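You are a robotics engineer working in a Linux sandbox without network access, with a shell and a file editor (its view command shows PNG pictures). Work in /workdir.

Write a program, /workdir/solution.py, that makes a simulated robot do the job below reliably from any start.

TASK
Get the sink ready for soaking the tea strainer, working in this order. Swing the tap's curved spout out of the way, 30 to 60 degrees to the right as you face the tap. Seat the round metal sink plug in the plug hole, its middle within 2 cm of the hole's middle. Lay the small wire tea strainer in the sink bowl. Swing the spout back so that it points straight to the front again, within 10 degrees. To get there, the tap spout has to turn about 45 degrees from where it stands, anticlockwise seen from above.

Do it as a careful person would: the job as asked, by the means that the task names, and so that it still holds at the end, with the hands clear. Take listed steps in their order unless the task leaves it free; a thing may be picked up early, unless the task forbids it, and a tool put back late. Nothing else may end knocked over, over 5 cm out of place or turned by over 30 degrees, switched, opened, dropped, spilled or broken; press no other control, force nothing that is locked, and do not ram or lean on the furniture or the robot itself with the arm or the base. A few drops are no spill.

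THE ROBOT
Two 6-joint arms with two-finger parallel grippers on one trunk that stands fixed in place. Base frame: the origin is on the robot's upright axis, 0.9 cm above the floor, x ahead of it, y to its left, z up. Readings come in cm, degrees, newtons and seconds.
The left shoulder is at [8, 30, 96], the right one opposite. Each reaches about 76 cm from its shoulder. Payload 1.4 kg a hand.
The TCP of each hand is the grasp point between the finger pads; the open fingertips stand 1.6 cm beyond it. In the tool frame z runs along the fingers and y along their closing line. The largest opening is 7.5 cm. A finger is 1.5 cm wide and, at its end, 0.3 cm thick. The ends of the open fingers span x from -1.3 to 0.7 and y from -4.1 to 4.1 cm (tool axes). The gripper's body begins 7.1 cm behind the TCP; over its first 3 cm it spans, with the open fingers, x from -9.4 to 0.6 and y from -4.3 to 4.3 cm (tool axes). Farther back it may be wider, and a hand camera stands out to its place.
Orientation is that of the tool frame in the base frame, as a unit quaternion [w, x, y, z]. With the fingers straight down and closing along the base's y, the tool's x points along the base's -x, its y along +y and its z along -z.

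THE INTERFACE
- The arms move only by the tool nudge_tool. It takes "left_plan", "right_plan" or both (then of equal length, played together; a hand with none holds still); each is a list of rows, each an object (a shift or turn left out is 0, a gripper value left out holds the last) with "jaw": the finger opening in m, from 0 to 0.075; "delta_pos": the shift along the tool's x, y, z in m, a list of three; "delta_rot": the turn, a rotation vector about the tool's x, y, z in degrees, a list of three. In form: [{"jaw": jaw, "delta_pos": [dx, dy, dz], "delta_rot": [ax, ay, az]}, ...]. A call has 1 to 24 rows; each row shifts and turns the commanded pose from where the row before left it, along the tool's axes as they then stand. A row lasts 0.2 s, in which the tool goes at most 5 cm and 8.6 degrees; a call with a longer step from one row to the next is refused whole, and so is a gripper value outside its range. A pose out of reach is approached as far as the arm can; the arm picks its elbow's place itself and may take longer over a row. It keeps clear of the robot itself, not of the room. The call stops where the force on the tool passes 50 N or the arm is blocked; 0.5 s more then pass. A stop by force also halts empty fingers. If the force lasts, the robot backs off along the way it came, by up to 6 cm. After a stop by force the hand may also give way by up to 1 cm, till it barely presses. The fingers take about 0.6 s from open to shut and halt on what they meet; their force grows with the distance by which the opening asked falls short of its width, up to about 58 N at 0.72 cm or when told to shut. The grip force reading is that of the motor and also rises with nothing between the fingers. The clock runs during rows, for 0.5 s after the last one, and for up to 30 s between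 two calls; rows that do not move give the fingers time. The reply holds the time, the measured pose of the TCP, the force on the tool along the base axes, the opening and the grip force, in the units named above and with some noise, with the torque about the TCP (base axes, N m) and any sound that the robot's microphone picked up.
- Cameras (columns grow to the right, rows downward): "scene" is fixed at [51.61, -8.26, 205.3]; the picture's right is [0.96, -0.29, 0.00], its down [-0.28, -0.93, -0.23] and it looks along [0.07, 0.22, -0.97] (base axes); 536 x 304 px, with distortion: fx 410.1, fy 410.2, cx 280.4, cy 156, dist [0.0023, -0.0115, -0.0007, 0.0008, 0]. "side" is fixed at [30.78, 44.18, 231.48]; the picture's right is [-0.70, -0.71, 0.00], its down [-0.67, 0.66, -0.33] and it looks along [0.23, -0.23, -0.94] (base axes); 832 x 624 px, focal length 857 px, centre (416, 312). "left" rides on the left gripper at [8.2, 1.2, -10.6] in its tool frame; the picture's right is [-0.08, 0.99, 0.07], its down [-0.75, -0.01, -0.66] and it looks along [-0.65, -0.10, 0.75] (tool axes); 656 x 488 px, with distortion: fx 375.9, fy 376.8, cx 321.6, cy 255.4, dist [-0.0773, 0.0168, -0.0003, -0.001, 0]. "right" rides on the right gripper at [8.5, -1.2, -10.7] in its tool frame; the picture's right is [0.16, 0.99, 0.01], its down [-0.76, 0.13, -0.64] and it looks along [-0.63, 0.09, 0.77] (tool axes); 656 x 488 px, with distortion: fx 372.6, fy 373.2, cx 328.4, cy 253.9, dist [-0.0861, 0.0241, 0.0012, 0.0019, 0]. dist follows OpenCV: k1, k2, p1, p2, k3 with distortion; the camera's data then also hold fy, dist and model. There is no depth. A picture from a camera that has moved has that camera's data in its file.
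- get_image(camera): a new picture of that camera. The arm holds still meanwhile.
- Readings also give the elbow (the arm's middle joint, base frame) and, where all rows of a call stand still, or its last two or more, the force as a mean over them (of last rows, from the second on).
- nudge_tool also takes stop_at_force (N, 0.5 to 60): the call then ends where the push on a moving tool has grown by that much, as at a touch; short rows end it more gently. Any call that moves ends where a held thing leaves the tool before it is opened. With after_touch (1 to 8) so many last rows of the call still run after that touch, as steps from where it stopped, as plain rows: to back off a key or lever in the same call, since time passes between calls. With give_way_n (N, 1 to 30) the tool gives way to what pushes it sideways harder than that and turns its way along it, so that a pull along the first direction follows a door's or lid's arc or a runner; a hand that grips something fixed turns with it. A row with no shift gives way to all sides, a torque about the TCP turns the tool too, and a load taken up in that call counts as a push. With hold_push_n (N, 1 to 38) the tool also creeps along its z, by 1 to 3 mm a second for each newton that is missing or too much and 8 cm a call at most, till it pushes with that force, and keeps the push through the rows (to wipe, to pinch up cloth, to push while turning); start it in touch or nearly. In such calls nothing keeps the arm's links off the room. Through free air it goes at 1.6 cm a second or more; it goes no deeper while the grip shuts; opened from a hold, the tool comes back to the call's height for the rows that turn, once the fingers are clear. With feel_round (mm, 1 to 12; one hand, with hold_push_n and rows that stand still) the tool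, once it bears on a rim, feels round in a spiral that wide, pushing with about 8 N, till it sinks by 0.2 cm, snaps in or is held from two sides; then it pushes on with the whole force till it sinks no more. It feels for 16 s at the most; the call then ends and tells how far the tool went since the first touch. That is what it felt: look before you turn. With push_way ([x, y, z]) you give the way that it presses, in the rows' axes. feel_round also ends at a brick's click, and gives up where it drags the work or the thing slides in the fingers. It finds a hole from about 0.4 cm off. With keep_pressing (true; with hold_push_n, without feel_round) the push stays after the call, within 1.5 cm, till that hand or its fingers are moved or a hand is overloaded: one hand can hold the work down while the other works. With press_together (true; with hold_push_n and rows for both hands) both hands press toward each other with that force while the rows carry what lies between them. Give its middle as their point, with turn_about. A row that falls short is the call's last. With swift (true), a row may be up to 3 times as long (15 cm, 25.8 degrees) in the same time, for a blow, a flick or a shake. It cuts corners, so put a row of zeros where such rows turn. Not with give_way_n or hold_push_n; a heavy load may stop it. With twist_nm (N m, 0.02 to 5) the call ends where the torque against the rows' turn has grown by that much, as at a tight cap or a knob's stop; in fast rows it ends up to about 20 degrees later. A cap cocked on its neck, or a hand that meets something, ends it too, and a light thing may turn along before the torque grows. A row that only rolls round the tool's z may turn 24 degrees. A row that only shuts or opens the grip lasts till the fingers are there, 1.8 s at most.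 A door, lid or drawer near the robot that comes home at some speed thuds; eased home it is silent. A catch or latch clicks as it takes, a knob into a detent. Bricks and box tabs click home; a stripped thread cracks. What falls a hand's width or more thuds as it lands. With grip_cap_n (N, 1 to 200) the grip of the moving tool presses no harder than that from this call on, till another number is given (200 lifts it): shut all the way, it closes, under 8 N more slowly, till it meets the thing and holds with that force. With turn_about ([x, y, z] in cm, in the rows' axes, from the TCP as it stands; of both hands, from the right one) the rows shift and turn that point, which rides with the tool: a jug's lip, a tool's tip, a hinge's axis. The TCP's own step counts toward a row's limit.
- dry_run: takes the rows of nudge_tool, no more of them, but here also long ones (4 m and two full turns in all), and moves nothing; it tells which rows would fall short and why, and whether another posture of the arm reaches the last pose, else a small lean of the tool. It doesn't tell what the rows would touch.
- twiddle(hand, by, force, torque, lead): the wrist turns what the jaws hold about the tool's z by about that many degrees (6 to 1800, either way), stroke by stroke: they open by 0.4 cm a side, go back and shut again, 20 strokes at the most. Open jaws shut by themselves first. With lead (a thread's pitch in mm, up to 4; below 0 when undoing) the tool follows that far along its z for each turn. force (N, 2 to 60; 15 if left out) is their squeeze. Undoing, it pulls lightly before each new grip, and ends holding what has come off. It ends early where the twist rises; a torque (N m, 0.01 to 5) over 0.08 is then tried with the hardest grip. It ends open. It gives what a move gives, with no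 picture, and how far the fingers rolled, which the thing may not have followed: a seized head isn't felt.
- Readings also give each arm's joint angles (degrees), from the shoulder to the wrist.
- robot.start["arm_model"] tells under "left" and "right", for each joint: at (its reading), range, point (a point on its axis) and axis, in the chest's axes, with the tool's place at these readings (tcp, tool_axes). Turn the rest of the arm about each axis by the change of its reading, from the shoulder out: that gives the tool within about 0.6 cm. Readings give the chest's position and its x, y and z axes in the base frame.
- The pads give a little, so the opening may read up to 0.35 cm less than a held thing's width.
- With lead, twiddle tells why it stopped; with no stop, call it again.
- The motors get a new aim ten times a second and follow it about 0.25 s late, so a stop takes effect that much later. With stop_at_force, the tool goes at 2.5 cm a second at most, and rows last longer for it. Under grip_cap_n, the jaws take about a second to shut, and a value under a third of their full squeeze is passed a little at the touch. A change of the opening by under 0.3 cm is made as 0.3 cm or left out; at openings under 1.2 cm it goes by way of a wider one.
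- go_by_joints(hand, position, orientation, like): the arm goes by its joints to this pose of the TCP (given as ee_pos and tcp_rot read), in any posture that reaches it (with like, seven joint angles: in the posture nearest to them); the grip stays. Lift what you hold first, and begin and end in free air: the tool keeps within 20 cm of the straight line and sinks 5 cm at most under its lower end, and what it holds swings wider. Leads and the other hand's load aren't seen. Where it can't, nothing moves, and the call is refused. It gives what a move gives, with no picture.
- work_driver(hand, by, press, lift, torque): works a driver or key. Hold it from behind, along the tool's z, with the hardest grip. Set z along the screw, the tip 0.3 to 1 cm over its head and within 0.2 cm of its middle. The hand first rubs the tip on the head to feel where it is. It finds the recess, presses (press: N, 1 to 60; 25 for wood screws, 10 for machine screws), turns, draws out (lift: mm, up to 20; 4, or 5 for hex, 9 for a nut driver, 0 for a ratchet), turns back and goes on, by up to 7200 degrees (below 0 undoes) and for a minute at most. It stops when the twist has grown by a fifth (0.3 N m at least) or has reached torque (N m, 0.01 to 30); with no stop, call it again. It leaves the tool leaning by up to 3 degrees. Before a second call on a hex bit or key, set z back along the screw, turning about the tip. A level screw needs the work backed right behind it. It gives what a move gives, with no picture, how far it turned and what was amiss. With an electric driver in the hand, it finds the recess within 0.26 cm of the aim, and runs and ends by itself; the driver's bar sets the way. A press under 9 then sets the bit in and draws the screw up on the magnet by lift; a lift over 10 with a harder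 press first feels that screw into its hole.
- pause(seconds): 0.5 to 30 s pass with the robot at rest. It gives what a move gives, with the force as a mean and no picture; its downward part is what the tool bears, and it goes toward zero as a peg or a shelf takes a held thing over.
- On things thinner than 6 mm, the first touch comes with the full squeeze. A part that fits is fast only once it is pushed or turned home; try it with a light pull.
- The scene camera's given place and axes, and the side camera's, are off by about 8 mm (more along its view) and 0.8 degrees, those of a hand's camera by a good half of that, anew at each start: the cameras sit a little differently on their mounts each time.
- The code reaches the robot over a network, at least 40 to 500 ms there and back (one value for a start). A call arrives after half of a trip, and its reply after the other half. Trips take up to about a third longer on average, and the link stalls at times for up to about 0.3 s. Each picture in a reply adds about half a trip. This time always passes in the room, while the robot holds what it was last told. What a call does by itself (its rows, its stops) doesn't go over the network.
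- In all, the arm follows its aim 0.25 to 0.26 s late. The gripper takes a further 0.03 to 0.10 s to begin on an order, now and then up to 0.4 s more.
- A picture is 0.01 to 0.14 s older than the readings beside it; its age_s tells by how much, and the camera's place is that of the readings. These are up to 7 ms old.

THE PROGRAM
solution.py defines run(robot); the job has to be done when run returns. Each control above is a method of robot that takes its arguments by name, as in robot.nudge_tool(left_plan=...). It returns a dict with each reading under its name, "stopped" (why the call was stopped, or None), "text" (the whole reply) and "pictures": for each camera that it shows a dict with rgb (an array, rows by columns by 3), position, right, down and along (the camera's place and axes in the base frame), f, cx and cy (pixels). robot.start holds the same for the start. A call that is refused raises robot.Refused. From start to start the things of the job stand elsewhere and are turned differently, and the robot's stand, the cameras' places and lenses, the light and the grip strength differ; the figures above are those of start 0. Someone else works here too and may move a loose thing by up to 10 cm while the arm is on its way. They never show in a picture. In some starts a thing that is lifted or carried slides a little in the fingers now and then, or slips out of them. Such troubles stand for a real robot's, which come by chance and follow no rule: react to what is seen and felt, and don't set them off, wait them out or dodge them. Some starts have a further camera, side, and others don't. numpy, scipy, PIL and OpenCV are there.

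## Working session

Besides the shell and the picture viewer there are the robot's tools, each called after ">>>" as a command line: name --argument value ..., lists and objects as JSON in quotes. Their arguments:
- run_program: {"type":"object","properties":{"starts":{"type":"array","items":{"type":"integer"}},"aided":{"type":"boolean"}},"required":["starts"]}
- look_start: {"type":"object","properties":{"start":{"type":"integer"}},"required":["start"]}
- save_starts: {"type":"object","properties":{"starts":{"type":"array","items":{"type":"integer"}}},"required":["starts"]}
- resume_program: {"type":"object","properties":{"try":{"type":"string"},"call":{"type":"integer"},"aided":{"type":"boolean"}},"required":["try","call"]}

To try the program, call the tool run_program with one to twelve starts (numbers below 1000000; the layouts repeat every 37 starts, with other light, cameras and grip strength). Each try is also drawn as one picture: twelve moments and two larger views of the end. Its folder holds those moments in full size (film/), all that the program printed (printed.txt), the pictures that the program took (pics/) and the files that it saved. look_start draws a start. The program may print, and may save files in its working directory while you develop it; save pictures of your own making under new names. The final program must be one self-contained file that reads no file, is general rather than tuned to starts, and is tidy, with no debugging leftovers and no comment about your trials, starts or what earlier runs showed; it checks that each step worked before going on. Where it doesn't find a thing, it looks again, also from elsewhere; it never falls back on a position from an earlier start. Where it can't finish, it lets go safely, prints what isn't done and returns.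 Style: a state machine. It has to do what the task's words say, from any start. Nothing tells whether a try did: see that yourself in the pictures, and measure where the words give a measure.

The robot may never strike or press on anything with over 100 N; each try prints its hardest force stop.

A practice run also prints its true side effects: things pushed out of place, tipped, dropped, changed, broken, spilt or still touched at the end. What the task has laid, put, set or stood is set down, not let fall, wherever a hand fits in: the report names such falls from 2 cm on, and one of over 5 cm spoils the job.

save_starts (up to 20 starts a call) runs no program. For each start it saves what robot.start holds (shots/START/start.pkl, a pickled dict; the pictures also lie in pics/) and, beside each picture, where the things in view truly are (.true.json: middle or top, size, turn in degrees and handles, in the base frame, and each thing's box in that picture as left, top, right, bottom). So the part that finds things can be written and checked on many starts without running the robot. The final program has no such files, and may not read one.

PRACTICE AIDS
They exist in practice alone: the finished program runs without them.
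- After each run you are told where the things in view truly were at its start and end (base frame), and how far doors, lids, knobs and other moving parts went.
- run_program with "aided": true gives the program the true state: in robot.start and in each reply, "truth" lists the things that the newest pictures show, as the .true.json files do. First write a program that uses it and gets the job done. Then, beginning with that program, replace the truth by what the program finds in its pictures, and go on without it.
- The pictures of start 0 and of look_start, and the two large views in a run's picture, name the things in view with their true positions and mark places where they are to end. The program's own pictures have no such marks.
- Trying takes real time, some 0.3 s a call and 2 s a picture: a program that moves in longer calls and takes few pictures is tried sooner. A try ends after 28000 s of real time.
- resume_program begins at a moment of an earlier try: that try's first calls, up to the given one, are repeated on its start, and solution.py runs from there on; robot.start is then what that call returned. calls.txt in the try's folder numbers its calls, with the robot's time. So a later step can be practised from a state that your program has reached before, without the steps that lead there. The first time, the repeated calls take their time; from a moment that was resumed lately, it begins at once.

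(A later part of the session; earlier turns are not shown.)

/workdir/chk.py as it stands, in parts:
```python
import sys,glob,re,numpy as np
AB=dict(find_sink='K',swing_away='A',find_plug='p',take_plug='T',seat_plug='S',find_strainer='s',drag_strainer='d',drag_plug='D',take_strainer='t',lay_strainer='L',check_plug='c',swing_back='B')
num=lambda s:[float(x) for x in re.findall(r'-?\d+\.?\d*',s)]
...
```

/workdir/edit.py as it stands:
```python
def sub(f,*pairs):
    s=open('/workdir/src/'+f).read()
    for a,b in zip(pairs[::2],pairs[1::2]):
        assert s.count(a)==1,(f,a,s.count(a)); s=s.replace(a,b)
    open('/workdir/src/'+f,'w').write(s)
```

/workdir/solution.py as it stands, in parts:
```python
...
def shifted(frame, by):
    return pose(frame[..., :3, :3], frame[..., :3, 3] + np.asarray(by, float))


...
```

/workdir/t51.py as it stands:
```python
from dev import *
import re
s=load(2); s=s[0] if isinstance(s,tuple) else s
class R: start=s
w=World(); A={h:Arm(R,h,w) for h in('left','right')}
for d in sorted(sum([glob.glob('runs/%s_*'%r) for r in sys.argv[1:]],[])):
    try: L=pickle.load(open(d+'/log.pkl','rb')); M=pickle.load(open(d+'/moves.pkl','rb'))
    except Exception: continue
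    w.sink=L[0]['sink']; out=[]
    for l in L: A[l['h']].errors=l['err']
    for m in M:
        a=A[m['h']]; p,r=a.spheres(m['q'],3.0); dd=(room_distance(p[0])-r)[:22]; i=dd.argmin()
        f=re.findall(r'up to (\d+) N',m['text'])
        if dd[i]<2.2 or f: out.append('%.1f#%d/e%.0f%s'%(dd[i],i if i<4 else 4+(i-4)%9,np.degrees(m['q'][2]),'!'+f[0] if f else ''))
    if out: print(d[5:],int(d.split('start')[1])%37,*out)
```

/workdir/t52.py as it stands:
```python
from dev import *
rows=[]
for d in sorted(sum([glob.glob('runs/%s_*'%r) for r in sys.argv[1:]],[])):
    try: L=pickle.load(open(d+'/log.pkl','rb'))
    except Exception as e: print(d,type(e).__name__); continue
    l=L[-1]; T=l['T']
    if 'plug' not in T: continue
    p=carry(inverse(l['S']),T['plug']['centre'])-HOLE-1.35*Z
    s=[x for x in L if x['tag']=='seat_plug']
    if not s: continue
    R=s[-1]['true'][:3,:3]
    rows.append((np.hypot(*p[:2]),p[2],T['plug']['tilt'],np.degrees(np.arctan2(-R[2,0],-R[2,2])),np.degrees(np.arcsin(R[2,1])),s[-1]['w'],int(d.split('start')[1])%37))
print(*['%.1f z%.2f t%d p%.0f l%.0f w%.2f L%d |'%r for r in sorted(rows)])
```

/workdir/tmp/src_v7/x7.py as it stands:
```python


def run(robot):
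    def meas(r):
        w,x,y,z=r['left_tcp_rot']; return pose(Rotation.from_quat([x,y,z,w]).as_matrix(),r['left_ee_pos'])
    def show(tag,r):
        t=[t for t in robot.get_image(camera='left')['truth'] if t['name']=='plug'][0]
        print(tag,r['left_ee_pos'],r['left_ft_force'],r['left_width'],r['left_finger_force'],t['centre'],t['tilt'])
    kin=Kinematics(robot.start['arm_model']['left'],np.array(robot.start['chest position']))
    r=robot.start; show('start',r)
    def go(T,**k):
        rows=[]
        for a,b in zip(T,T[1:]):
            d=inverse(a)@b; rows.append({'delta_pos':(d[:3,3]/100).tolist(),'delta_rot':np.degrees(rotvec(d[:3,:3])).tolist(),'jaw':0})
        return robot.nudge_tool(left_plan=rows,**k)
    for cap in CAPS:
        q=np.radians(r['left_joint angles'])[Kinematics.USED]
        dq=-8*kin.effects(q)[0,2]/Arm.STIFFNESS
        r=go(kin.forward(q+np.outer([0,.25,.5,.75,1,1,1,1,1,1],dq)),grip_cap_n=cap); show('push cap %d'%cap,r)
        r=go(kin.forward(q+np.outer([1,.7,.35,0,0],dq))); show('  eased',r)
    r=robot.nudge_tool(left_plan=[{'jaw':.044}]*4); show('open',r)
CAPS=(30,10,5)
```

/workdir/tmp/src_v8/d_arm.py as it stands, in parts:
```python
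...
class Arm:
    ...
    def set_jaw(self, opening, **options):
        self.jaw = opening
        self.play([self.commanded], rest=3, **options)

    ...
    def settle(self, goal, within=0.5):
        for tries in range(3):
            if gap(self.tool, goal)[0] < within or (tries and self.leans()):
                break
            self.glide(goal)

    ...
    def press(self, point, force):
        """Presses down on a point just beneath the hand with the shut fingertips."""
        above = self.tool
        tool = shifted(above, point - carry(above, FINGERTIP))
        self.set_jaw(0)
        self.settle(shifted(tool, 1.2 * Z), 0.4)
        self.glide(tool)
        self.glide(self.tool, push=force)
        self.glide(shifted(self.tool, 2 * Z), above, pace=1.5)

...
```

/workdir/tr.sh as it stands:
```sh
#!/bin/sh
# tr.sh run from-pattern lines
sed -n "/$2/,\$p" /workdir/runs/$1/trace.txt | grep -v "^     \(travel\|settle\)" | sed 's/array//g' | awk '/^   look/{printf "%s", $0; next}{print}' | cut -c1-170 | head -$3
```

>>> run_program --starts '[3111,3148,3185,3222,2112,3036,3043]' --aided true

```text
start 3111: the program ran to its end; ended at 308 s after 96 calls; force stops 0; side effects: none; picture: runs/055_start3111/film.png
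truly, at the start (base frame, cm): tap spout middle [75.1, -56.3, 117.6], turned to 0.0 degrees (shut 0.0, open 60.0); plug middle [79.6, -33.9, 74.7], turned 170.0 degrees; kitchen sink plug hole top [66.7, -46.6, 73.4], turned -139.0 degrees; tea strainer middle [32.2, -72.9, 92.7], turned -98.0 degrees; sink bowl inside top [64.8, -44.4, 73.4], turned -139.0 degrees; sponge middle [16.8, -68.8, 92.0]; dish brush middle [10.2, -81.0, 92.4], turned -55.0 degrees; washing-up liquid bottle middle [35.2, -88.0, 100.3], turned 172.0 degrees; bottle cap middle [35.2, -88.0, 109.7], turned 172.0 degrees
truly, at the end (base frame, cm): tap spout middle [74.8, -56.5, 117.6], turned to 3.0 degrees (shut 0.0, open 60.0); plug middle [66.3, -46.7, 74.9], turned 126.0 degrees; kitchen sink plug hole top [66.7, -46.6, 73.4], turned -139.0 degrees; tea strainer middle [57.5, -55.7, 75.8], turned -39.0 degrees; sink bowl inside top [64.8, -44.4, 73.4], turned -139.0 degrees
truly, parts that move: tap spout turns from 0 (shut) to 60 (open) degrees: 0 at the start, -0.4 to 42.7 on the way, 3 at the end; tap lever turns from 0 (shut) to 40 (open) degrees: 0 at the start, 0 to 0 on the way, 0 at the end; left sink unit sink cupboard door turns from 0 (shut) to 94 (open) degrees: 0 at the start, 0 to 0 on the way, 0 at the end; top sink unit drawer slides from 0 (shut) to 475 (open) mm: 0 at the start, 0 to 0 on the way, 0 at the end; right sink unit sink cupboard door turns from 0 (shut) to 94 (open) degrees: 0 at the start, 0 to 0 on the way, 0 at the end
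Done.

start 3148: the program ran to its end; ended at 277 s after 96 calls; force stops 0; side effects: none; picture: runs/055_start3148/film.png
truly, at the start (base frame, cm): tap spout middle [75.1, -56.3, 117.6], turned to 0.0 degrees (shut 0.0, open 60.0); plug middle [79.6, -33.9, 74.7], turned 170.0 degrees; kitchen sink plug hole top [66.7, -46.6, 73.4], turned -139.0 degrees; tea strainer middle [32.2, -72.9, 92.7], turned -98.0 degrees; sink bowl inside top [64.8, -44.4, 73.4], turned -139.0 degrees; sponge middle [16.8, -68.8, 92.0]; dish brush middle [10.2, -81.0, 92.4], turned -55.0 degrees; washing-up liquid bottle middle [35.2, -88.0, 100.3], turned 172.0 degrees; bottle cap middle [35.2, -88.0, 109.7], turned 172.0 degrees
truly, at the end (base frame, cm): tap spout middle [74.7, -56.5, 117.6], turned to 3.2 degrees (shut 0.0, open 60.0); plug middle [66.9, -46.7, 74.9], turned -160.0 degrees; kitchen sink plug hole top [66.7, -46.6, 73.4], turned -139.0 degrees; tea strainer middle [59.1, -54.4, 75.8], turned -39.0 degrees; sink bowl inside top [64.8, -44.4, 73.4], turned -139.0 degrees
truly, parts that move: tap spout turns from 0 (shut) to 60 (open) degrees: 0 at the start, 0 to 40.8 on the way, 3.2 at the end; tap lever turns from 0 (shut) to 40 (open) degrees: 0 at the start, 0 to 0 on the way, 0 at the end; left sink unit sink cupboard door turns from 0 (shut) to 94 (open) degrees: 0 at the start, 0 to 0 on the way, 0 at the end; right sink unit sink cupboard door turns from 0 (shut) to 94 (open) degrees: 0 at the start, 0 to 0 on the way, 0 at the end
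Done.

start 3185: the program ran to its end; ended at 303 s after 102 calls; force stops 0; side effects: none; picture: runs/055_start3185/film.png
truly, at the start (base frame, cm): tap spout middle [75.1, -56.3, 117.6], turned to 0.0 degrees (shut 0.0, open 60.0); plug middle [79.6, -33.9, 74.7], turned 170.0 degrees; kitchen sink plug hole top [66.7, -46.6, 73.4], turned -139.0 degrees; tea strainer middle [32.2, -72.9, 92.7], turned -98.0 degrees; sink bowl inside top [64.8, -44.4, 73.4], turned -139.0 degrees
truly, at the end (base frame, cm): tap spout middle [74.6, -56.6, 117.6], turned to 4.2 degrees (shut 0.0, open 60.0); plug middle [66.3, -46.4, 74.7], turned 126.0 degrees; kitchen sink plug hole top [66.7, -46.6, 73.4], turned -139.0 degrees; tea strainer middle [58.8, -55.2, 75.8], turned -29.0 degrees; sink bowl inside top [64.8, -44.4, 73.4], turned -139.0 degrees
truly, parts that move: tap spout turns from 0 (shut) to 60 (open) degrees: 0 at the start, -0.2 to 42.8 on the way, 4.2 at the end; tap lever turns from 0 (shut) to 40 (open) degrees: 0 at the start, 0 to 0 on the way, 0 at the end; left sink unit sink cupboard door turns from 0 (shut) to 94 (open) degrees: 0 at the start, 0 to 0 on the way, 0 at the end; top sink unit drawer slides from 0 (shut) to 475 (open) mm: 0 at the start, 0 to 0 on the way, 0 at the end; right sink unit sink cupboard door turns from 0 (shut) to 94 (open) degrees: 0 at the start, 0 to 0 on the way, 0 at the end
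Done.

start 3222: the program ran to its end; ended at 296 s after 95 calls; force stops 0; side effects: none; picture: runs/055_start3222/film.png
truly, at the start (base frame, cm): tap spout middle [75.1, -56.3, 117.6], turned to 0.0 degrees (shut 0.0, open 60.0); plug middle [79.6, -33.9, 74.7], turned 170.0 degrees; kitchen sink plug hole top [66.7, -46.6, 73.4], turned -139.0 degrees; tea strainer middle [32.2, -72.9, 92.7], turned -98.0 degrees; sink bowl inside top [64.8, -44.4, 73.4], turned -139.0 degrees
truly, at the end (base frame, cm): tap spout middle [74.9, -56.4, 117.6], turned to 1.4 degrees (shut 0.0, open 60.0); plug middle [66.3, -46.6, 74.7], turned 148.0 degrees; kitchen sink plug hole top [66.7, -46.6, 73.4], turned -139.0 degrees; tea strainer middle [55.9, -54.8, 75.8], turned -58.0 degrees; sink bowl inside top [64.8, -44.4, 73.4], turned -139.0 degrees
truly, parts that move: tap spout turns from 0 (shut) to 60 (open) degrees: 0 at the start, 0 to 43.7 on the way, 1.4 at the end; tap lever turns from 0 (shut) to 40 (open) degrees: 0 at the start, 0 to 0 on the way, 0 at the end; left sink unit sink cupboard door turns from 0 (shut) to 94 (open) degrees: 0 at the start, 0 to 0 on the way, 0 at the end; right sink unit sink cupboard door turns from 0 (shut) to 94 (open) degrees: 0 at the start, 0 to 0 on the way, 0 at the end
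Done.

start 2112: the program ran to its end; ended at 220 s after 67 calls; force stops 0; side effects: none; picture: runs/055_start2112/film.png
truly, at the start (base frame, cm): tap spout middle [75.1, -56.3, 117.6], turned to 0.0 degrees (shut 0.0, open 60.0); plug middle [79.6, -33.9, 74.7], turned 170.0 degrees; kitchen sink plug hole top [66.7, -46.6, 73.4], turned -139.0 degrees; tea strainer middle [32.2, -72.9, 92.7], turned -98.0 degrees; sink bowl inside top [64.8, -44.4, 73.4], turned -139.0 degrees; sponge middle [16.8, -68.8, 92.0]; dish brush middle [10.2, -81.0, 92.4], turned -55.0 degrees; washing-up liquid bottle middle [35.2, -88.0, 100.3], turned 172.0 degrees; bottle cap middle [35.2, -88.0, 109.7], turned 172.0 degrees
truly, at the end (base frame, cm): tap spout middle [72.4, -61.5, 117.6], turned to 44.6 degrees (shut 0.0, open 60.0); plug middle [80.6, -34.4, 74.7], turned 176.0 degrees; kitchen sink plug hole top [66.7, -46.6, 73.4], turned -139.0 degrees; tea strainer middle [32.2, -72.9, 92.7], turned -98.0 degrees; sink bowl inside top [64.8, -44.4, 73.4], turned -139.0 degrees
truly, parts that move: tap spout turns from 0 (shut) to 60 (open) degrees: 0 at the start, -0.6 to 44.6 on the way, 44.6 at the end; tap lever turns from 0 (shut) to 40 (open) degrees: 0 at the start, 0 to 0 on the way, 0 at the end; left sink unit sink cupboard door turns from 0 (shut) to 94 (open) degrees: 0 at the start, 0 to 0 on the way, 0 at the end
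Setback in drag_plug: the right arm was stopped: stopped in row 10 (right hand): the held thing left the tool; the commanded pose is now the measured one
Setback in drag_plug: the right arm was stopped: stopped in row 5 (right hand): the held thing left the tool; the commanded pose is now the measured one
Setback in drag_plug: no arm reaches the plug
Setback in drag_plug: no arm reaches the plug
Setback in drag_plug: no arm reaches the plug
Setback in drag_plug: no arm reaches the plug
Setback in drag_plug: no arm reaches the plug
Setback in drag_plug: no arm reaches the plug
Setback in drag_plug: no arm reaches the plug
Setback in drag_plug: no arm reaches the plug
Not done: seating the plug; laying the strainer in the bowl; swinging the spout back.

start 3036: the program ran to its end; ended at 451 s after 150 calls; force stops 0; side effects: none; picture: runs/055_start3036/film.png
truly, at the start (base frame, cm): tap spout middle [83.5, 25.3, 119.2], turned to 0.0 degrees (shut 0.0, open 60.0); plug middle [74.3, 26.3, 76.3], turned 71.0 degrees; kitchen sink plug hole top [70.8, 26.3, 75.0], turned -95.0 degrees; tea strainer middle [65.7, -11.3, 94.3], turned -34.0 degrees; sink bowl inside top [67.8, 26.6, 75.0], turned -95.0 degrees; dish cloth middle [50.1, -60.2, 92.1], its own corners [[34.8, -44.2, 92.1], [34.2, -74.4, 92.1], [64.5, -75.7, 92.1], [65.2, -45.4, 92.1]], 100% lying open; dish brush middle [52.0, -31.3, 94.0], turned 36.0 degrees; sponge middle [45.7, -17.5, 93.6]; top sink unit drawer middle [54.5, -50.6, 79.6], slid to 0.0 (shut 0.0, open 47.5)
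truly, at the end (base frame, cm): tap spout middle [83.4, 24.9, 119.2], turned to 3.0 degrees (shut 0.0, open 60.0); plug middle [71.1, 26.2, 76.3], turned 44.0 degrees; kitchen sink plug hole top [70.8, 26.3, 75.0], turned -95.0 degrees; tea strainer middle [59.8, 21.6, 77.4], turned -75.0 degrees; sink bowl inside top [67.8, 26.6, 75.0], turned -95.0 degrees; sponge middle [45.7, -17.5, 93.6]; dish brush middle [52.0, -31.3, 94.0], turned 36.0 degrees
truly, parts that move: tap spout turns from 0 (shut) to 60 (open) degrees: 0 at the start, 0 to 46.3 on the way, 3 at the end; top sink unit drawer slides from 0 (shut) to 475 (open) mm: 0 at the start, 0 to 0 on the way, 0 at the end; tap lever turns from 0 (shut) to 40 (open) degrees: 0 at the start, 0 to 0 on the way, 0 at the end
Setback in take_plug: the plug does not show where it was
Done.

start 3043: the program ran to its end; ended at 345 s after 118 calls; force stops 0; side effects: none; picture: runs/055_start3043/film.png
truly, at the start (base frame, cm): tap spout middle [79.8, 24.1, 118.7], turned to 0.0 degrees (shut 0.0, open 60.0); plug middle [75.7, 32.0, 75.8], turned -153.0 degrees; kitchen sink plug hole top [67.1, 24.7, 74.5], turned -93.0 degrees; tea strainer middle [60.2, -13.9, 93.8], turned -52.0 degrees; sink bowl inside top [64.1, 24.9, 74.5], turned -93.0 degrees; sponge middle [39.7, -23.4, 93.1]; dish cloth middle [49.3, -62.5, 91.5], its own corners [[33.4, -46.9, 91.5], [33.8, -77.2, 91.6], [64.2, -77.4, 91.5], [63.8, -47.2, 91.5]], 100% lying open; dish brush middle [56.6, -34.8, 93.4], turned -2.0 degrees; top sink unit drawer middle [53.3, -52.7, 79.1], slid to 0.0 (shut 0.0, open 47.5)
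truly, at the end (base frame, cm): tap spout middle [79.8, 23.7, 118.7], turned to 2.5 degrees (shut 0.0, open 60.0); plug middle [67.2, 25.0, 75.8], turned -120.0 degrees; kitchen sink plug hole top [67.1, 24.7, 74.5], turned -93.0 degrees; tea strainer middle [54.0, 20.7, 76.8], turned -93.0 degrees; sink bowl inside top [64.1, 24.9, 74.5], turned -93.0 degrees; sponge middle [39.7, -23.4, 93.1]; dish brush middle [56.6, -34.8, 93.4], turned -2.0 degrees
truly, parts that move: tap spout turns from 0 (shut) to 60 (open) degrees: 0 at the start, -3.1 to 46.4 on the way, 2.5 at the end; top sink unit drawer slides from 0 (shut) to 475 (open) mm: 0 at the start, 0 to 0 on the way, 0 at the end; tap lever turns from 0 (shut) to 40 (open) degrees: 0 at the start, 0 to 0 on the way, 0 at the end; right sink unit sink cupboard door turns from 0 (shut) to 94 (open) degrees: 0 at the start, 0 to 0 on the way, 0 at the end
Setback in take_plug: the plug does not show where it was
Done.
```

```bash
cd /workdir && export OMP_NUM_THREADS=1 OPENBLAS_NUM_THREADS=1 && sed -i "s/seat_plug='S',/seat_plug='S',press_plug='P',/" chk.py && python chk.py 055 | cut -c1-420; python t52.py 055; python t51.py 055
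```

```text
2112 KAApTD!pTD!pTD!pTD!pTD!pTD!pTD!pTD!pTD!pTD! sink 0.98(2) 1.18(0) look>=0.60 cl -0.1 D settle F 13 D travel w 2.2 2.09 1.22
     plug 69 78 73 53 69 63 55 68 73 69 59 62 72 64 80 76; str ; fit ; spout 53 35; D:glide:stopped in row 10 (right hand): the held thing left the tool; the comm D:glide:stopped in row 5 (right hand): the held thing left the tool; the comma
3036 KAApT!pTSPpTSPpstLstLscBBB sink 1.20(1) 0.97(1) look>=0.47 cl 0.7 B glide F 16 B set_jaw w 2.24 2.1 0.0 1.96 0.0 0.22 1.72 2.16 2.18
     plug 67 80 61 38(1.2) 78 66 39(1.2) 83 56 58 48 61 77; str 82 81 78 58; fit 86(0.7) 83(0.8) 63 41; spout 31 53 36 26(3.8) 41;
3043 KAApT!pTSPpstLstLscBB sink 1.19(1) 1.04(2) look>=0.46 cl 1.1 P set_jaw F 17 S glide w 2.18 2.03 0.0 0.23 1.67 2.29
     plug 71 72 58(1.0) 27(3.7) 63(0.7) 73 66 67 61; str 80 85 68 78; fit 79 70 79 47(1.3); spout 39 56 37 27;
3111 KAApTDpTSPpstLscBB sink 1.09(1) 1.10(2) look>=0.53 cl 0.2 D settle F 12 D travel w 2.21 2.09 1.91 0.0 1.75 2.16
     plug 68 59 69 56 73 65 59 64 64; str 71 80 81; fit 59 35; spout 32 20 33 35;
3148 KAApTDpTSPpstLscBB sink 0.88(2) 1.22(1) look>=0.51 cl -0.1 D settle F 17 D travel w 2.24 2.06 2.06 0.0 1.71 2.17
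     plug 70 75 58 68 53 66 51 62 45(20.5) 76 47; str 55 72 62; fit 56 36; spout 51 25 31 38;
3185 KAApTDpTSPpstLscBB sink 1.01(1) 1.19(1) look>=0.45 cl -0.6 D set_jaw F 14 A settle w 2.2 2.09 2.05 0.0 1.75 2.13
     plug 61 80 59 44 71 57 64 77 72; str 75 79 84; fit 65 32; spout 55 16(6.4) 22(3.4) 48;
3222 KAApTDpTSPpstLscBB sink 0.87(2) 1.16(1) look>=0.00 cl -0.4 D settle F 9 D settle w 2.22 2.07 1.92 0.0 1.74 2.22
     plug 70 71 58 60 80 63 76 62 62; str 60 75 71; fit 58 34; spout 31 37 35 35;
0.1 z0.15 t1 p51 l-5 w2.06 L3 | 0.3 z-0.05 t0 p48 l14 w1.93 L9 | 0.3 z-0.05 t0 p42 l0 w1.94 L2 | 0.5 z0.15 t2 p51 l-1 w1.91 L3 | 0.5 z-0.05 t0 p46 l-0 w1.92 L3 | 0.5 z-0.05 t0 p47 l-7 w2.05 L3 |
055_start2112 3 0.4#4/e47 0.3#6/e23 -0.3#3/e19 0.5#3/e21 0.4#3/e21 0.7#3/e16 0.8#3/e16 2.0#4/e50 1.6#4/e46 1.9#4/e45 0.6#6/e27 0.7#6/e26 1.2#7/e26 0.9#7/e26
055_start3111 3 0.7#4/e47 0.3#6/e23 0.3#6/e23 0.3#3/e20 0.4#6/e24
055_start3148 3 0.5#4/e48 0.3#6/e25 0.1#3/e21 -0.2#3/e19 0.0#3/e21
055_start3185 3 0.6#4/e46 -0.0#3/e21 -0.1#3/e20 -0.5#3/e19 -0.6#3/e18
055_start3222 3 1.3#4/e45 0.4#7/e26 0.5#7/e23 -0.2#3/e19 -0.1#3/e21
```

```bash
cd /workdir && sed -n '/STATE seat_plug/,$p' runs/055_start3036/trace.txt | sed 's/array//g' | cut -c1-150 | head -42; echo ...; ./tr.sh 055_start3036 "STATE swing_back" 30
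```

```text
STATE seat_plug
     glide l t108 [6.1 0.1 4.4] y-15 p49 l13 lag [0.5 0.1 1.4] F [10.  0. -3.] w 2.1 26.1 cl4.2 
     travel l t112 [ 2.5 -0.1  3.6] y-45 p49 l12 lag [0.3 0.2 1.3] F [ 0. -0. -3.] w 2.1 25.6 cl3.5 
   look 10 0.54 [2.1 0.5 4.2] y-45 p49 l13
     settle l t115 [2.5 0.2 3.3] y-45 p49 l13 lag [ 0.2 -0.1 -0.1] F [-3.  0.  1.] w 2.1 26.5 cl2.6 
     settle l t117 [3.  0.2 2.9] y-45 p50 l13 lag [-0.1 -0.2 -1. ] F [-7.  0.  2.] w 2.1 25.7 cl1.9 
     settle l t120 [3.3 0.1 2.8] y-45 p51 l14 lag [-0.8 -0.2 -1.8] F [-6.  0.  3.] w 2.12 26.6 cl1.7 
     settle l t122 [3.2 0.1 2.8] y-45 p51 l14 lag [-1.  -0.2 -1.8] F [-6.  1.  3.] w 2.12 26.6 cl1.8 
     glide l t126 [3.3 0.1 2.8] y-45 p51 l13 lag [-1.  -0.2 -1.8] F [5. 1. 1.] w 2.1 26.6 cl1.8 
     release l t128 [3.5 0.1 2.8] y-45 p51 l14 lag [-1.2 -0.1 -1.8] F [6. 1. 2.] w 4.2 0.1 cl1.8 
     release l t131 [1.6 0.8 8.4] y-45 p50 l14 lag [0.2 0.3 1.5] F [ 2. -1. -2.] w 4.2 0.0 cl6.7 
STATE press_plug
     set_jaw l t134 [1.6 0.8 8.8] y-45 p50 l14 lag [0.2 0.3 1. ] F [ 4.  1. -2.] w 0.0 8.1 cl6.9 
     settle l t137 [2.6 0.7 5.6] y-45 p50 l14 lag [-0.1 -0.1 -0.4] F [-9. -0.  1.] w 0.0 8.2 cl4.7 
     glide l t139 [2.4 0.4 4.2] y-44 p50 l14 lag [-0.1 -0.  -0.8] F [-5. -0.  2.] w 0.0 9.3 cl3.4 
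     glide l t143 [2.4 0.8 2.4] y-44 p49 l14 lag [-0.2 -0.4  1.1] F [ 7.  1. -2.] w 0.0 8.0 cl1.8 
     glide l t146 [1.7 0.3 8.7] y-45 p50 l13 lag [-0.1  0.4  0.9] F [ 5.  1. -1.] w 0.0 8.5 cl7.1 
STATE find_plug
     travel l t149 [ 2.   0.9 16.1] y-60 p14 l40 lag [-0.1  0.1  0.6] F [13. -2.  1.] w 7.5 0.0 cl9.8 
   look 11 0.54 [ 2.2  0.8 15.6] y-60 p14 l40
   FOUND plug 0.83 [ 3.3 -1.3  0. ] truth (([ 3.2, -1.4, -0.1]), 0)
     travel l t156 [-35.8   5.6  52. ] y-100 p-27 l47 lag [-0.5  0.1 -0.2] F [1. 2. 2.] w 7.5 0.0 cl11.8 
   look 12 1.00 [-36.5   5.5  52.7] y-99 p-26 l48
   FOUND plug 0.56 [ 3.1 -1.3  0. ] truth (([ 3.2, -1.4, -0.1]), 0)
STATE take_plug
   plan left 1.3 [ 2.7 -1.3  2.5] y-0 p44 l0 2.0
   plan right inf
     travel l t165 [ 0.  -1.7 10.4] y-1 p39 l0 lag [-0.2  0.4 -0.3] F [ 6. -1.  1.] w 4.56 0.0 cl2.0 
   look 13 0.47 [ 0.8 -1.9  9.7] y-1 p39 l1
   FOUND plug 0.58 [ 3.3 -1.3  0. ] truth (([ 3.2, -1.4, -0.1]), 0)
     travel l t168 [ 1.1 -1.8  7.2] y-0 p42 l0 lag [0.3 0.5 1.4] F [12. -1. -2.] w 4.56 0.1 cl2.1 
     settle l t171 [ 2.  -1.3  5.8] y0 p44 l0 lag [ 0.1  0.4 -0.6] F [-5. -0.  2.] w 4.56 0.0 cl3.0 
   look 14 9.00 [ 1.9 -1.3  5.8] y0 p44 l-0
   FOUND plug 0.48 [ 2.9 -1.5  0. ] truth (([ 3.2, -1.4, -0.1]), 0)
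     settle l t174 [ 3.  -1.1  2.4] y0 p44 l0 lag [ 0.1  0.2 -0.5] F [ 3. -1. -0.] w 4.56 0.0 cl3.1 
     set_jaw l t177 [ 3.1 -1.2  2.1] y0 p44 l0 lag [ 0.   0.2 -0.3] F [-5.  0.  1.] w 1.96 25.7 cl2.8 
STATE seat_plug
     glide l t180 [ 2.9 -1.2  3.8] y0 p43 l0 lag [0.5 0.2 1.7] F [ 4. -1. -2.] w 1.94 31.7 cl3.8 
     travel l t182 [ 2.3 -0.4  3.2] y6 p42 l0 lag [0.5 0.3 1.5] F [ 9.  0. -2.] w 1.94 31.9 cl3.3 
   look 15 0.48 [ 1.9 -0.2  3.4] y5 p42 l0
     settle l t185 [2.6 0.1 3.1] y6 p43 l0 lag [ 0.2  0.3 -0.1] F [2. 0. 0.] w 1.94 31.5 cl3.6 
     settle l t188 [ 2.7 -0.   2.5] y6 p44 l-0 lag [-0.1  0.3 -1.3] F [-9.  0.  3.] w 1.94 31.8 cl3.2 
...
STATE swing_back
   look 29 0.79 [ -2.4 -11.7  48.7] y66 p22 l-72   FOUND spout 0.36 46.5 truth 46.2
     set_jaw l t396 [ 11.4 -13.6  39.9] y-6 p115 l0 lag [ 0.  -0.2 -0. ] F [-15.   4.  -0.] w 2.16 16.1 cl2.1 
     glide l t404 [ 5.8 -2.5 39.3] y-30 p114 l-1 lag [-0.1  1.8  0.2] F [ 0. -5.  1.] w 2.2 18.5 cl12.5 
     release l t408 [ 5.1  0.8 39.8] y-29 p115 l1 lag [-0.2  0.1  0.2] F [2. 0. 0.] w 7.5 0.2 cl2.7 
     release l t412 [-0.4  3.9 36.2] y-29 p115 l0 lag [-0.4  0.3  0.9] F [7. 1. 0.] w 7.5 0.0 cl8.6 
STATE swing_back
   look 30 0.81 [-7.9 -1.2 49. ] y30 p46 l-71   FOUND spout 0.26 6.0 truth 2.2
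     set_jaw l t435 [ 5.4 -1.5 40.1] y7 p90 l-0 lag [ 0.1  0.  -0.4] F [ 1.  0. -1.] w 2.18 16.5 cl1.1 
     glide l t438 [ 5.5 -1.2 40.2] y-0 p90 l-0 lag [-0.1  1.1  0. ] F [10. -2.  3.] w 2.16 16.5 cl0.7 
     release l t440 [ 5.5 -0.8 39.9] y-0 p90 l0 lag [-0.1  0.7  0.3] F [-0. -1. -2.] w 7.5 0.0 cl0.9 
     release l t444 [-1.7 -0.4 39.6] y0 p90 l0 lag [-0.2  0.4  0.8] F [ 4. -1.  2.] w 7.5 0.1 cl7.2 
STATE swing_back
   look 31 0.98 [-22.3  -2.2  41.9] y7 p48 l-3   FOUND spout 0.41 3.0 truth 3.0
Done.
```

```bash
cd /workdir && for d in runs/055_*; do echo $d; grep -A9 "STATE press_plug" $d/trace.txt | grep -v "travel\|set_jaw\|STATE\|look" | sed 's/array//g' | cut -c6-100 | awk 'NR%5!=4'; done; cat src/x7.py
```

```text
runs/055_start2112
runs/055_start3036
settle l t137 [2.6 0.7 5.6] y-45 p50 l14 lag [-0.1 -0.1 -0.4] F [-9. -0.  1.] w 0.0 8.2 cl4.7 
glide l t139 [2.4 0.4 4.2] y-44 p50 l14 lag [-0.1 -0.  -0.8] F [-5. -0.  2.] w 0.0 9.3 cl3.4 
glide l t143 [2.4 0.8 2.4] y-44 p49 l14 lag [-0.2 -0.4  1.1] F [ 7.  1. -2.] w 0.0 8.0 cl1.8 
UND plug 0.83 [ 3.3 -1.3  0. ] truth (([ 3.2, -1.4, -0.1]), 0)

settle l t203 [ 2.  -0.1  5.4] y6 p44 l-0 lag [ 0.1  0.4 -0.5] F [-10.  -0.   1.] w 0.0 22.1 cl
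glide l t205 [ 2.3 -0.   4.2] y6 p43 l-0 lag [ 0.1  0.4 -0.5] F [-8.  1.  1.] w 0.0 22.0 cl3.5 
glide l t212 [ 0.8 -0.3  7.1] y6 p43 l0 lag [0.3 0.3 1.1] F [ 8. -0. -2.] w 0.0 21.3 cl2.1 
UND plug 0.61 [ 3.4 -0.1  0. ] truth (([ 3.3, -0.1, -0.1]), 0)
runs/055_start3043
settle l t122 [ 2.1 -0.8  5.5] y28 p51 l13 lag [ 0.3  0.2 -0.5] F [-6.  1.  2.] w 0.0 41.8 cl2.
glide l t124 [ 2.6 -0.6  4.3] y27 p51 l13 lag [ 0.2  0.1 -0.6] F [-7.  1.  1.] w 0.0 41.5 cl2.7
glide l t128 [ 2.4 -1.1  2.6] y26 p49 l13 lag [0.3 0.7 1.2] F [ 8. -4. -4.] w 0.0 41.7 cl1.5 
UND plug 0.67 [2.5 0.2 0. ] truth (([ 3.1,  0.3, -0.1]), 0)
runs/055_start3111
settle r t159 [ 2.  -0.2  5.1] y-7 p52 l-0 lag [ 0.  -0.  -0.5] F [-6.  2.  2.] w 0.0 28.0 cl2.
glide r t161 [2.3 0.2 4.1] y-6 p52 l0 lag [-0.3 -0.1 -0.7] F [-2.  1.  2.] w 0.0 27.3 cl2.5 
glide r t165 [2.  1.  2.2] y-5 p51 l2 lag [-0.7 -0.8  1.2] F [10. -1. -4.] w 0.0 26.9 cl0.8 
UND plug 0.64 [ 3.  -0.4  0. ] truth (([ 2.7, -0.4,  0.1]), 2)
runs/055_start3148
settle r t133 [ 2.8 -0.8  5.7] y82 p53 l-7 lag [-0.1  0.  -0.7] F [-12.   5.   2.] w 0.0 42.2 c
glide r t135 [ 2.9 -0.9  4.3] y82 p53 l-7 lag [-0.2  0.1 -1. ] F [-5.  2.  2.] w 0.0 42.4 cl2.6
glide r t139 [ 3.9 -0.6  4.1] y81 p54 l-9 lag [-1.1  0.6 -0.7] F [-4.  1.  1.] w 0.0 42.5 cl2.4
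UND plug 0.62 [3.1 0.3 0. ] truth (([3.1, 0.1, 0.1]), 1)
runs/055_start3185
settle r t150 [ 1.7 -0.2  5.2] y4 p49 l-7 lag [ 0.2 -0.1 -0.6] F [-7.  1.  1.] w 0.0 42.9 cl2.8
glide r t153 [2.2 0.1 4.2] y4 p49 l-7 lag [-0.1 -0.  -0.9] F [-8.  0.  2.] w 0.0 42.0 cl3.3 
glide r t156 [2.7 0.9 3.8] y4 p51 l-4 lag [-1.1 -0.2 -0.4] F [-1. -0. -1.] w 0.0 42.3 cl2.3 
UND plug 0.77 [ 2.7 -0.4  0. ] truth (([ 2.5, -0.2, -0.1]), 0)
runs/055_start3222
settle r t151 [ 2.2 -0.3  5.3] y18 p48 l0 lag [-0.1  0.  -0.7] F [-6.  1.  2.] w 0.0 3.6 cl3.2 
glide r t153 [ 2.3 -0.1  4.2] y18 p49 l1 lag [-0.5 -0.1 -1.1] F [-1.  1.  2.] w 0.0 3.4 cl3.4 
glide r t157 [2.9 0.5 3.8] y18 p51 l1 lag [-1.3 -0.1 -0.7] F [ 3. -1. -2.] w 0.0 4.0 cl2.7 
UND plug 0.62 [ 2.7 -0.1  0. ] truth (([ 2.6, -0.3, -0.1]), 0)

def run(robot):
    def show(r): print(r['left_ee_pos'],r['left_joint angles'][3],repr(r['stopped']),[l for l in r['text'].split('\n') if not l.startswith(('left_','right','time','chest'))])
    r=robot.start
    w,x,y,z=r['left_tcp_rot']; R=Rotation.from_quat([x,y,z,w]).as_matrix()
    def go(v,n): show(robot.nudge_tool(left_plan=[{'delta_pos':(R.T@np.array(v)/100).tolist()}]*n+[{}]))
    go((0,0,2),14)
    for k in range(1): go((.5,0,0),4)
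    go((-.5,0,0),4); go((-.5,0,0),4)
```

```bash
cd /workdir && grep -n -i -B1 -A12 "def plug_" src/f_things.py | head -50; cat > tmp/e1.py <<'E'
from edit import sub
sub('d_arm.py','''        """Presses down on a point just beneath the hand with the shut fingertips."""''','''        """Presses down on a knob just beneath the hand, with the fingertips a little apart so that they stay on it."""''','''        self.set_jaw(0)
        self.settle(shifted(tool, 1.2 * Z), 0.4)''','''        self.set_jaw(1.25)
        self.settle(shifted(tool, 1.2 * Z), 0.4)''')
E
PYTHONPATH=. python tmp/e1.py && ./build.sh && awk 'length>120' solution.py; ./build.sh x_dev && echo BUILD_OK
```

```text
19-
20:def plug_outline():
21-    """The plug's edge, stem and knob as seen from its own +x."""
22-    near, far = (-1.45, 1.45), (np.pi - 1.45, np.pi + 1.45)
23-    return strokes(circle(PLUG_RADIUS, 0.33, 64), circle(0.5, 0.76, 8, span=near),
24-                   circle(0.91, 1.95, 16, span=near), circle(0.82, 2.5, 16, span=far))
25-
26-
27-def find_plug(edges, near=(0, 0), within=30):
28-    """The plug's frame, in the middle of its underside on the bowl's floor, and its score."""
29-    eye, outline = edges.view.frame[:3, 3], plug_outline()
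30-    drain = strokes(*[circle(radius, height, 48, HOLE) for radius, height in DRAIN_RINGS])
31-    drain_seen = ndimage.median_filter(edges.response(*edges.trace(drain, np.eye(4)), 1), 9).clip(0, 0.5)
32-    knob = np.r_[circle(0.4, 1.2, 6), circle(0.8, 2.2, 10)]
BUILD_OK
```

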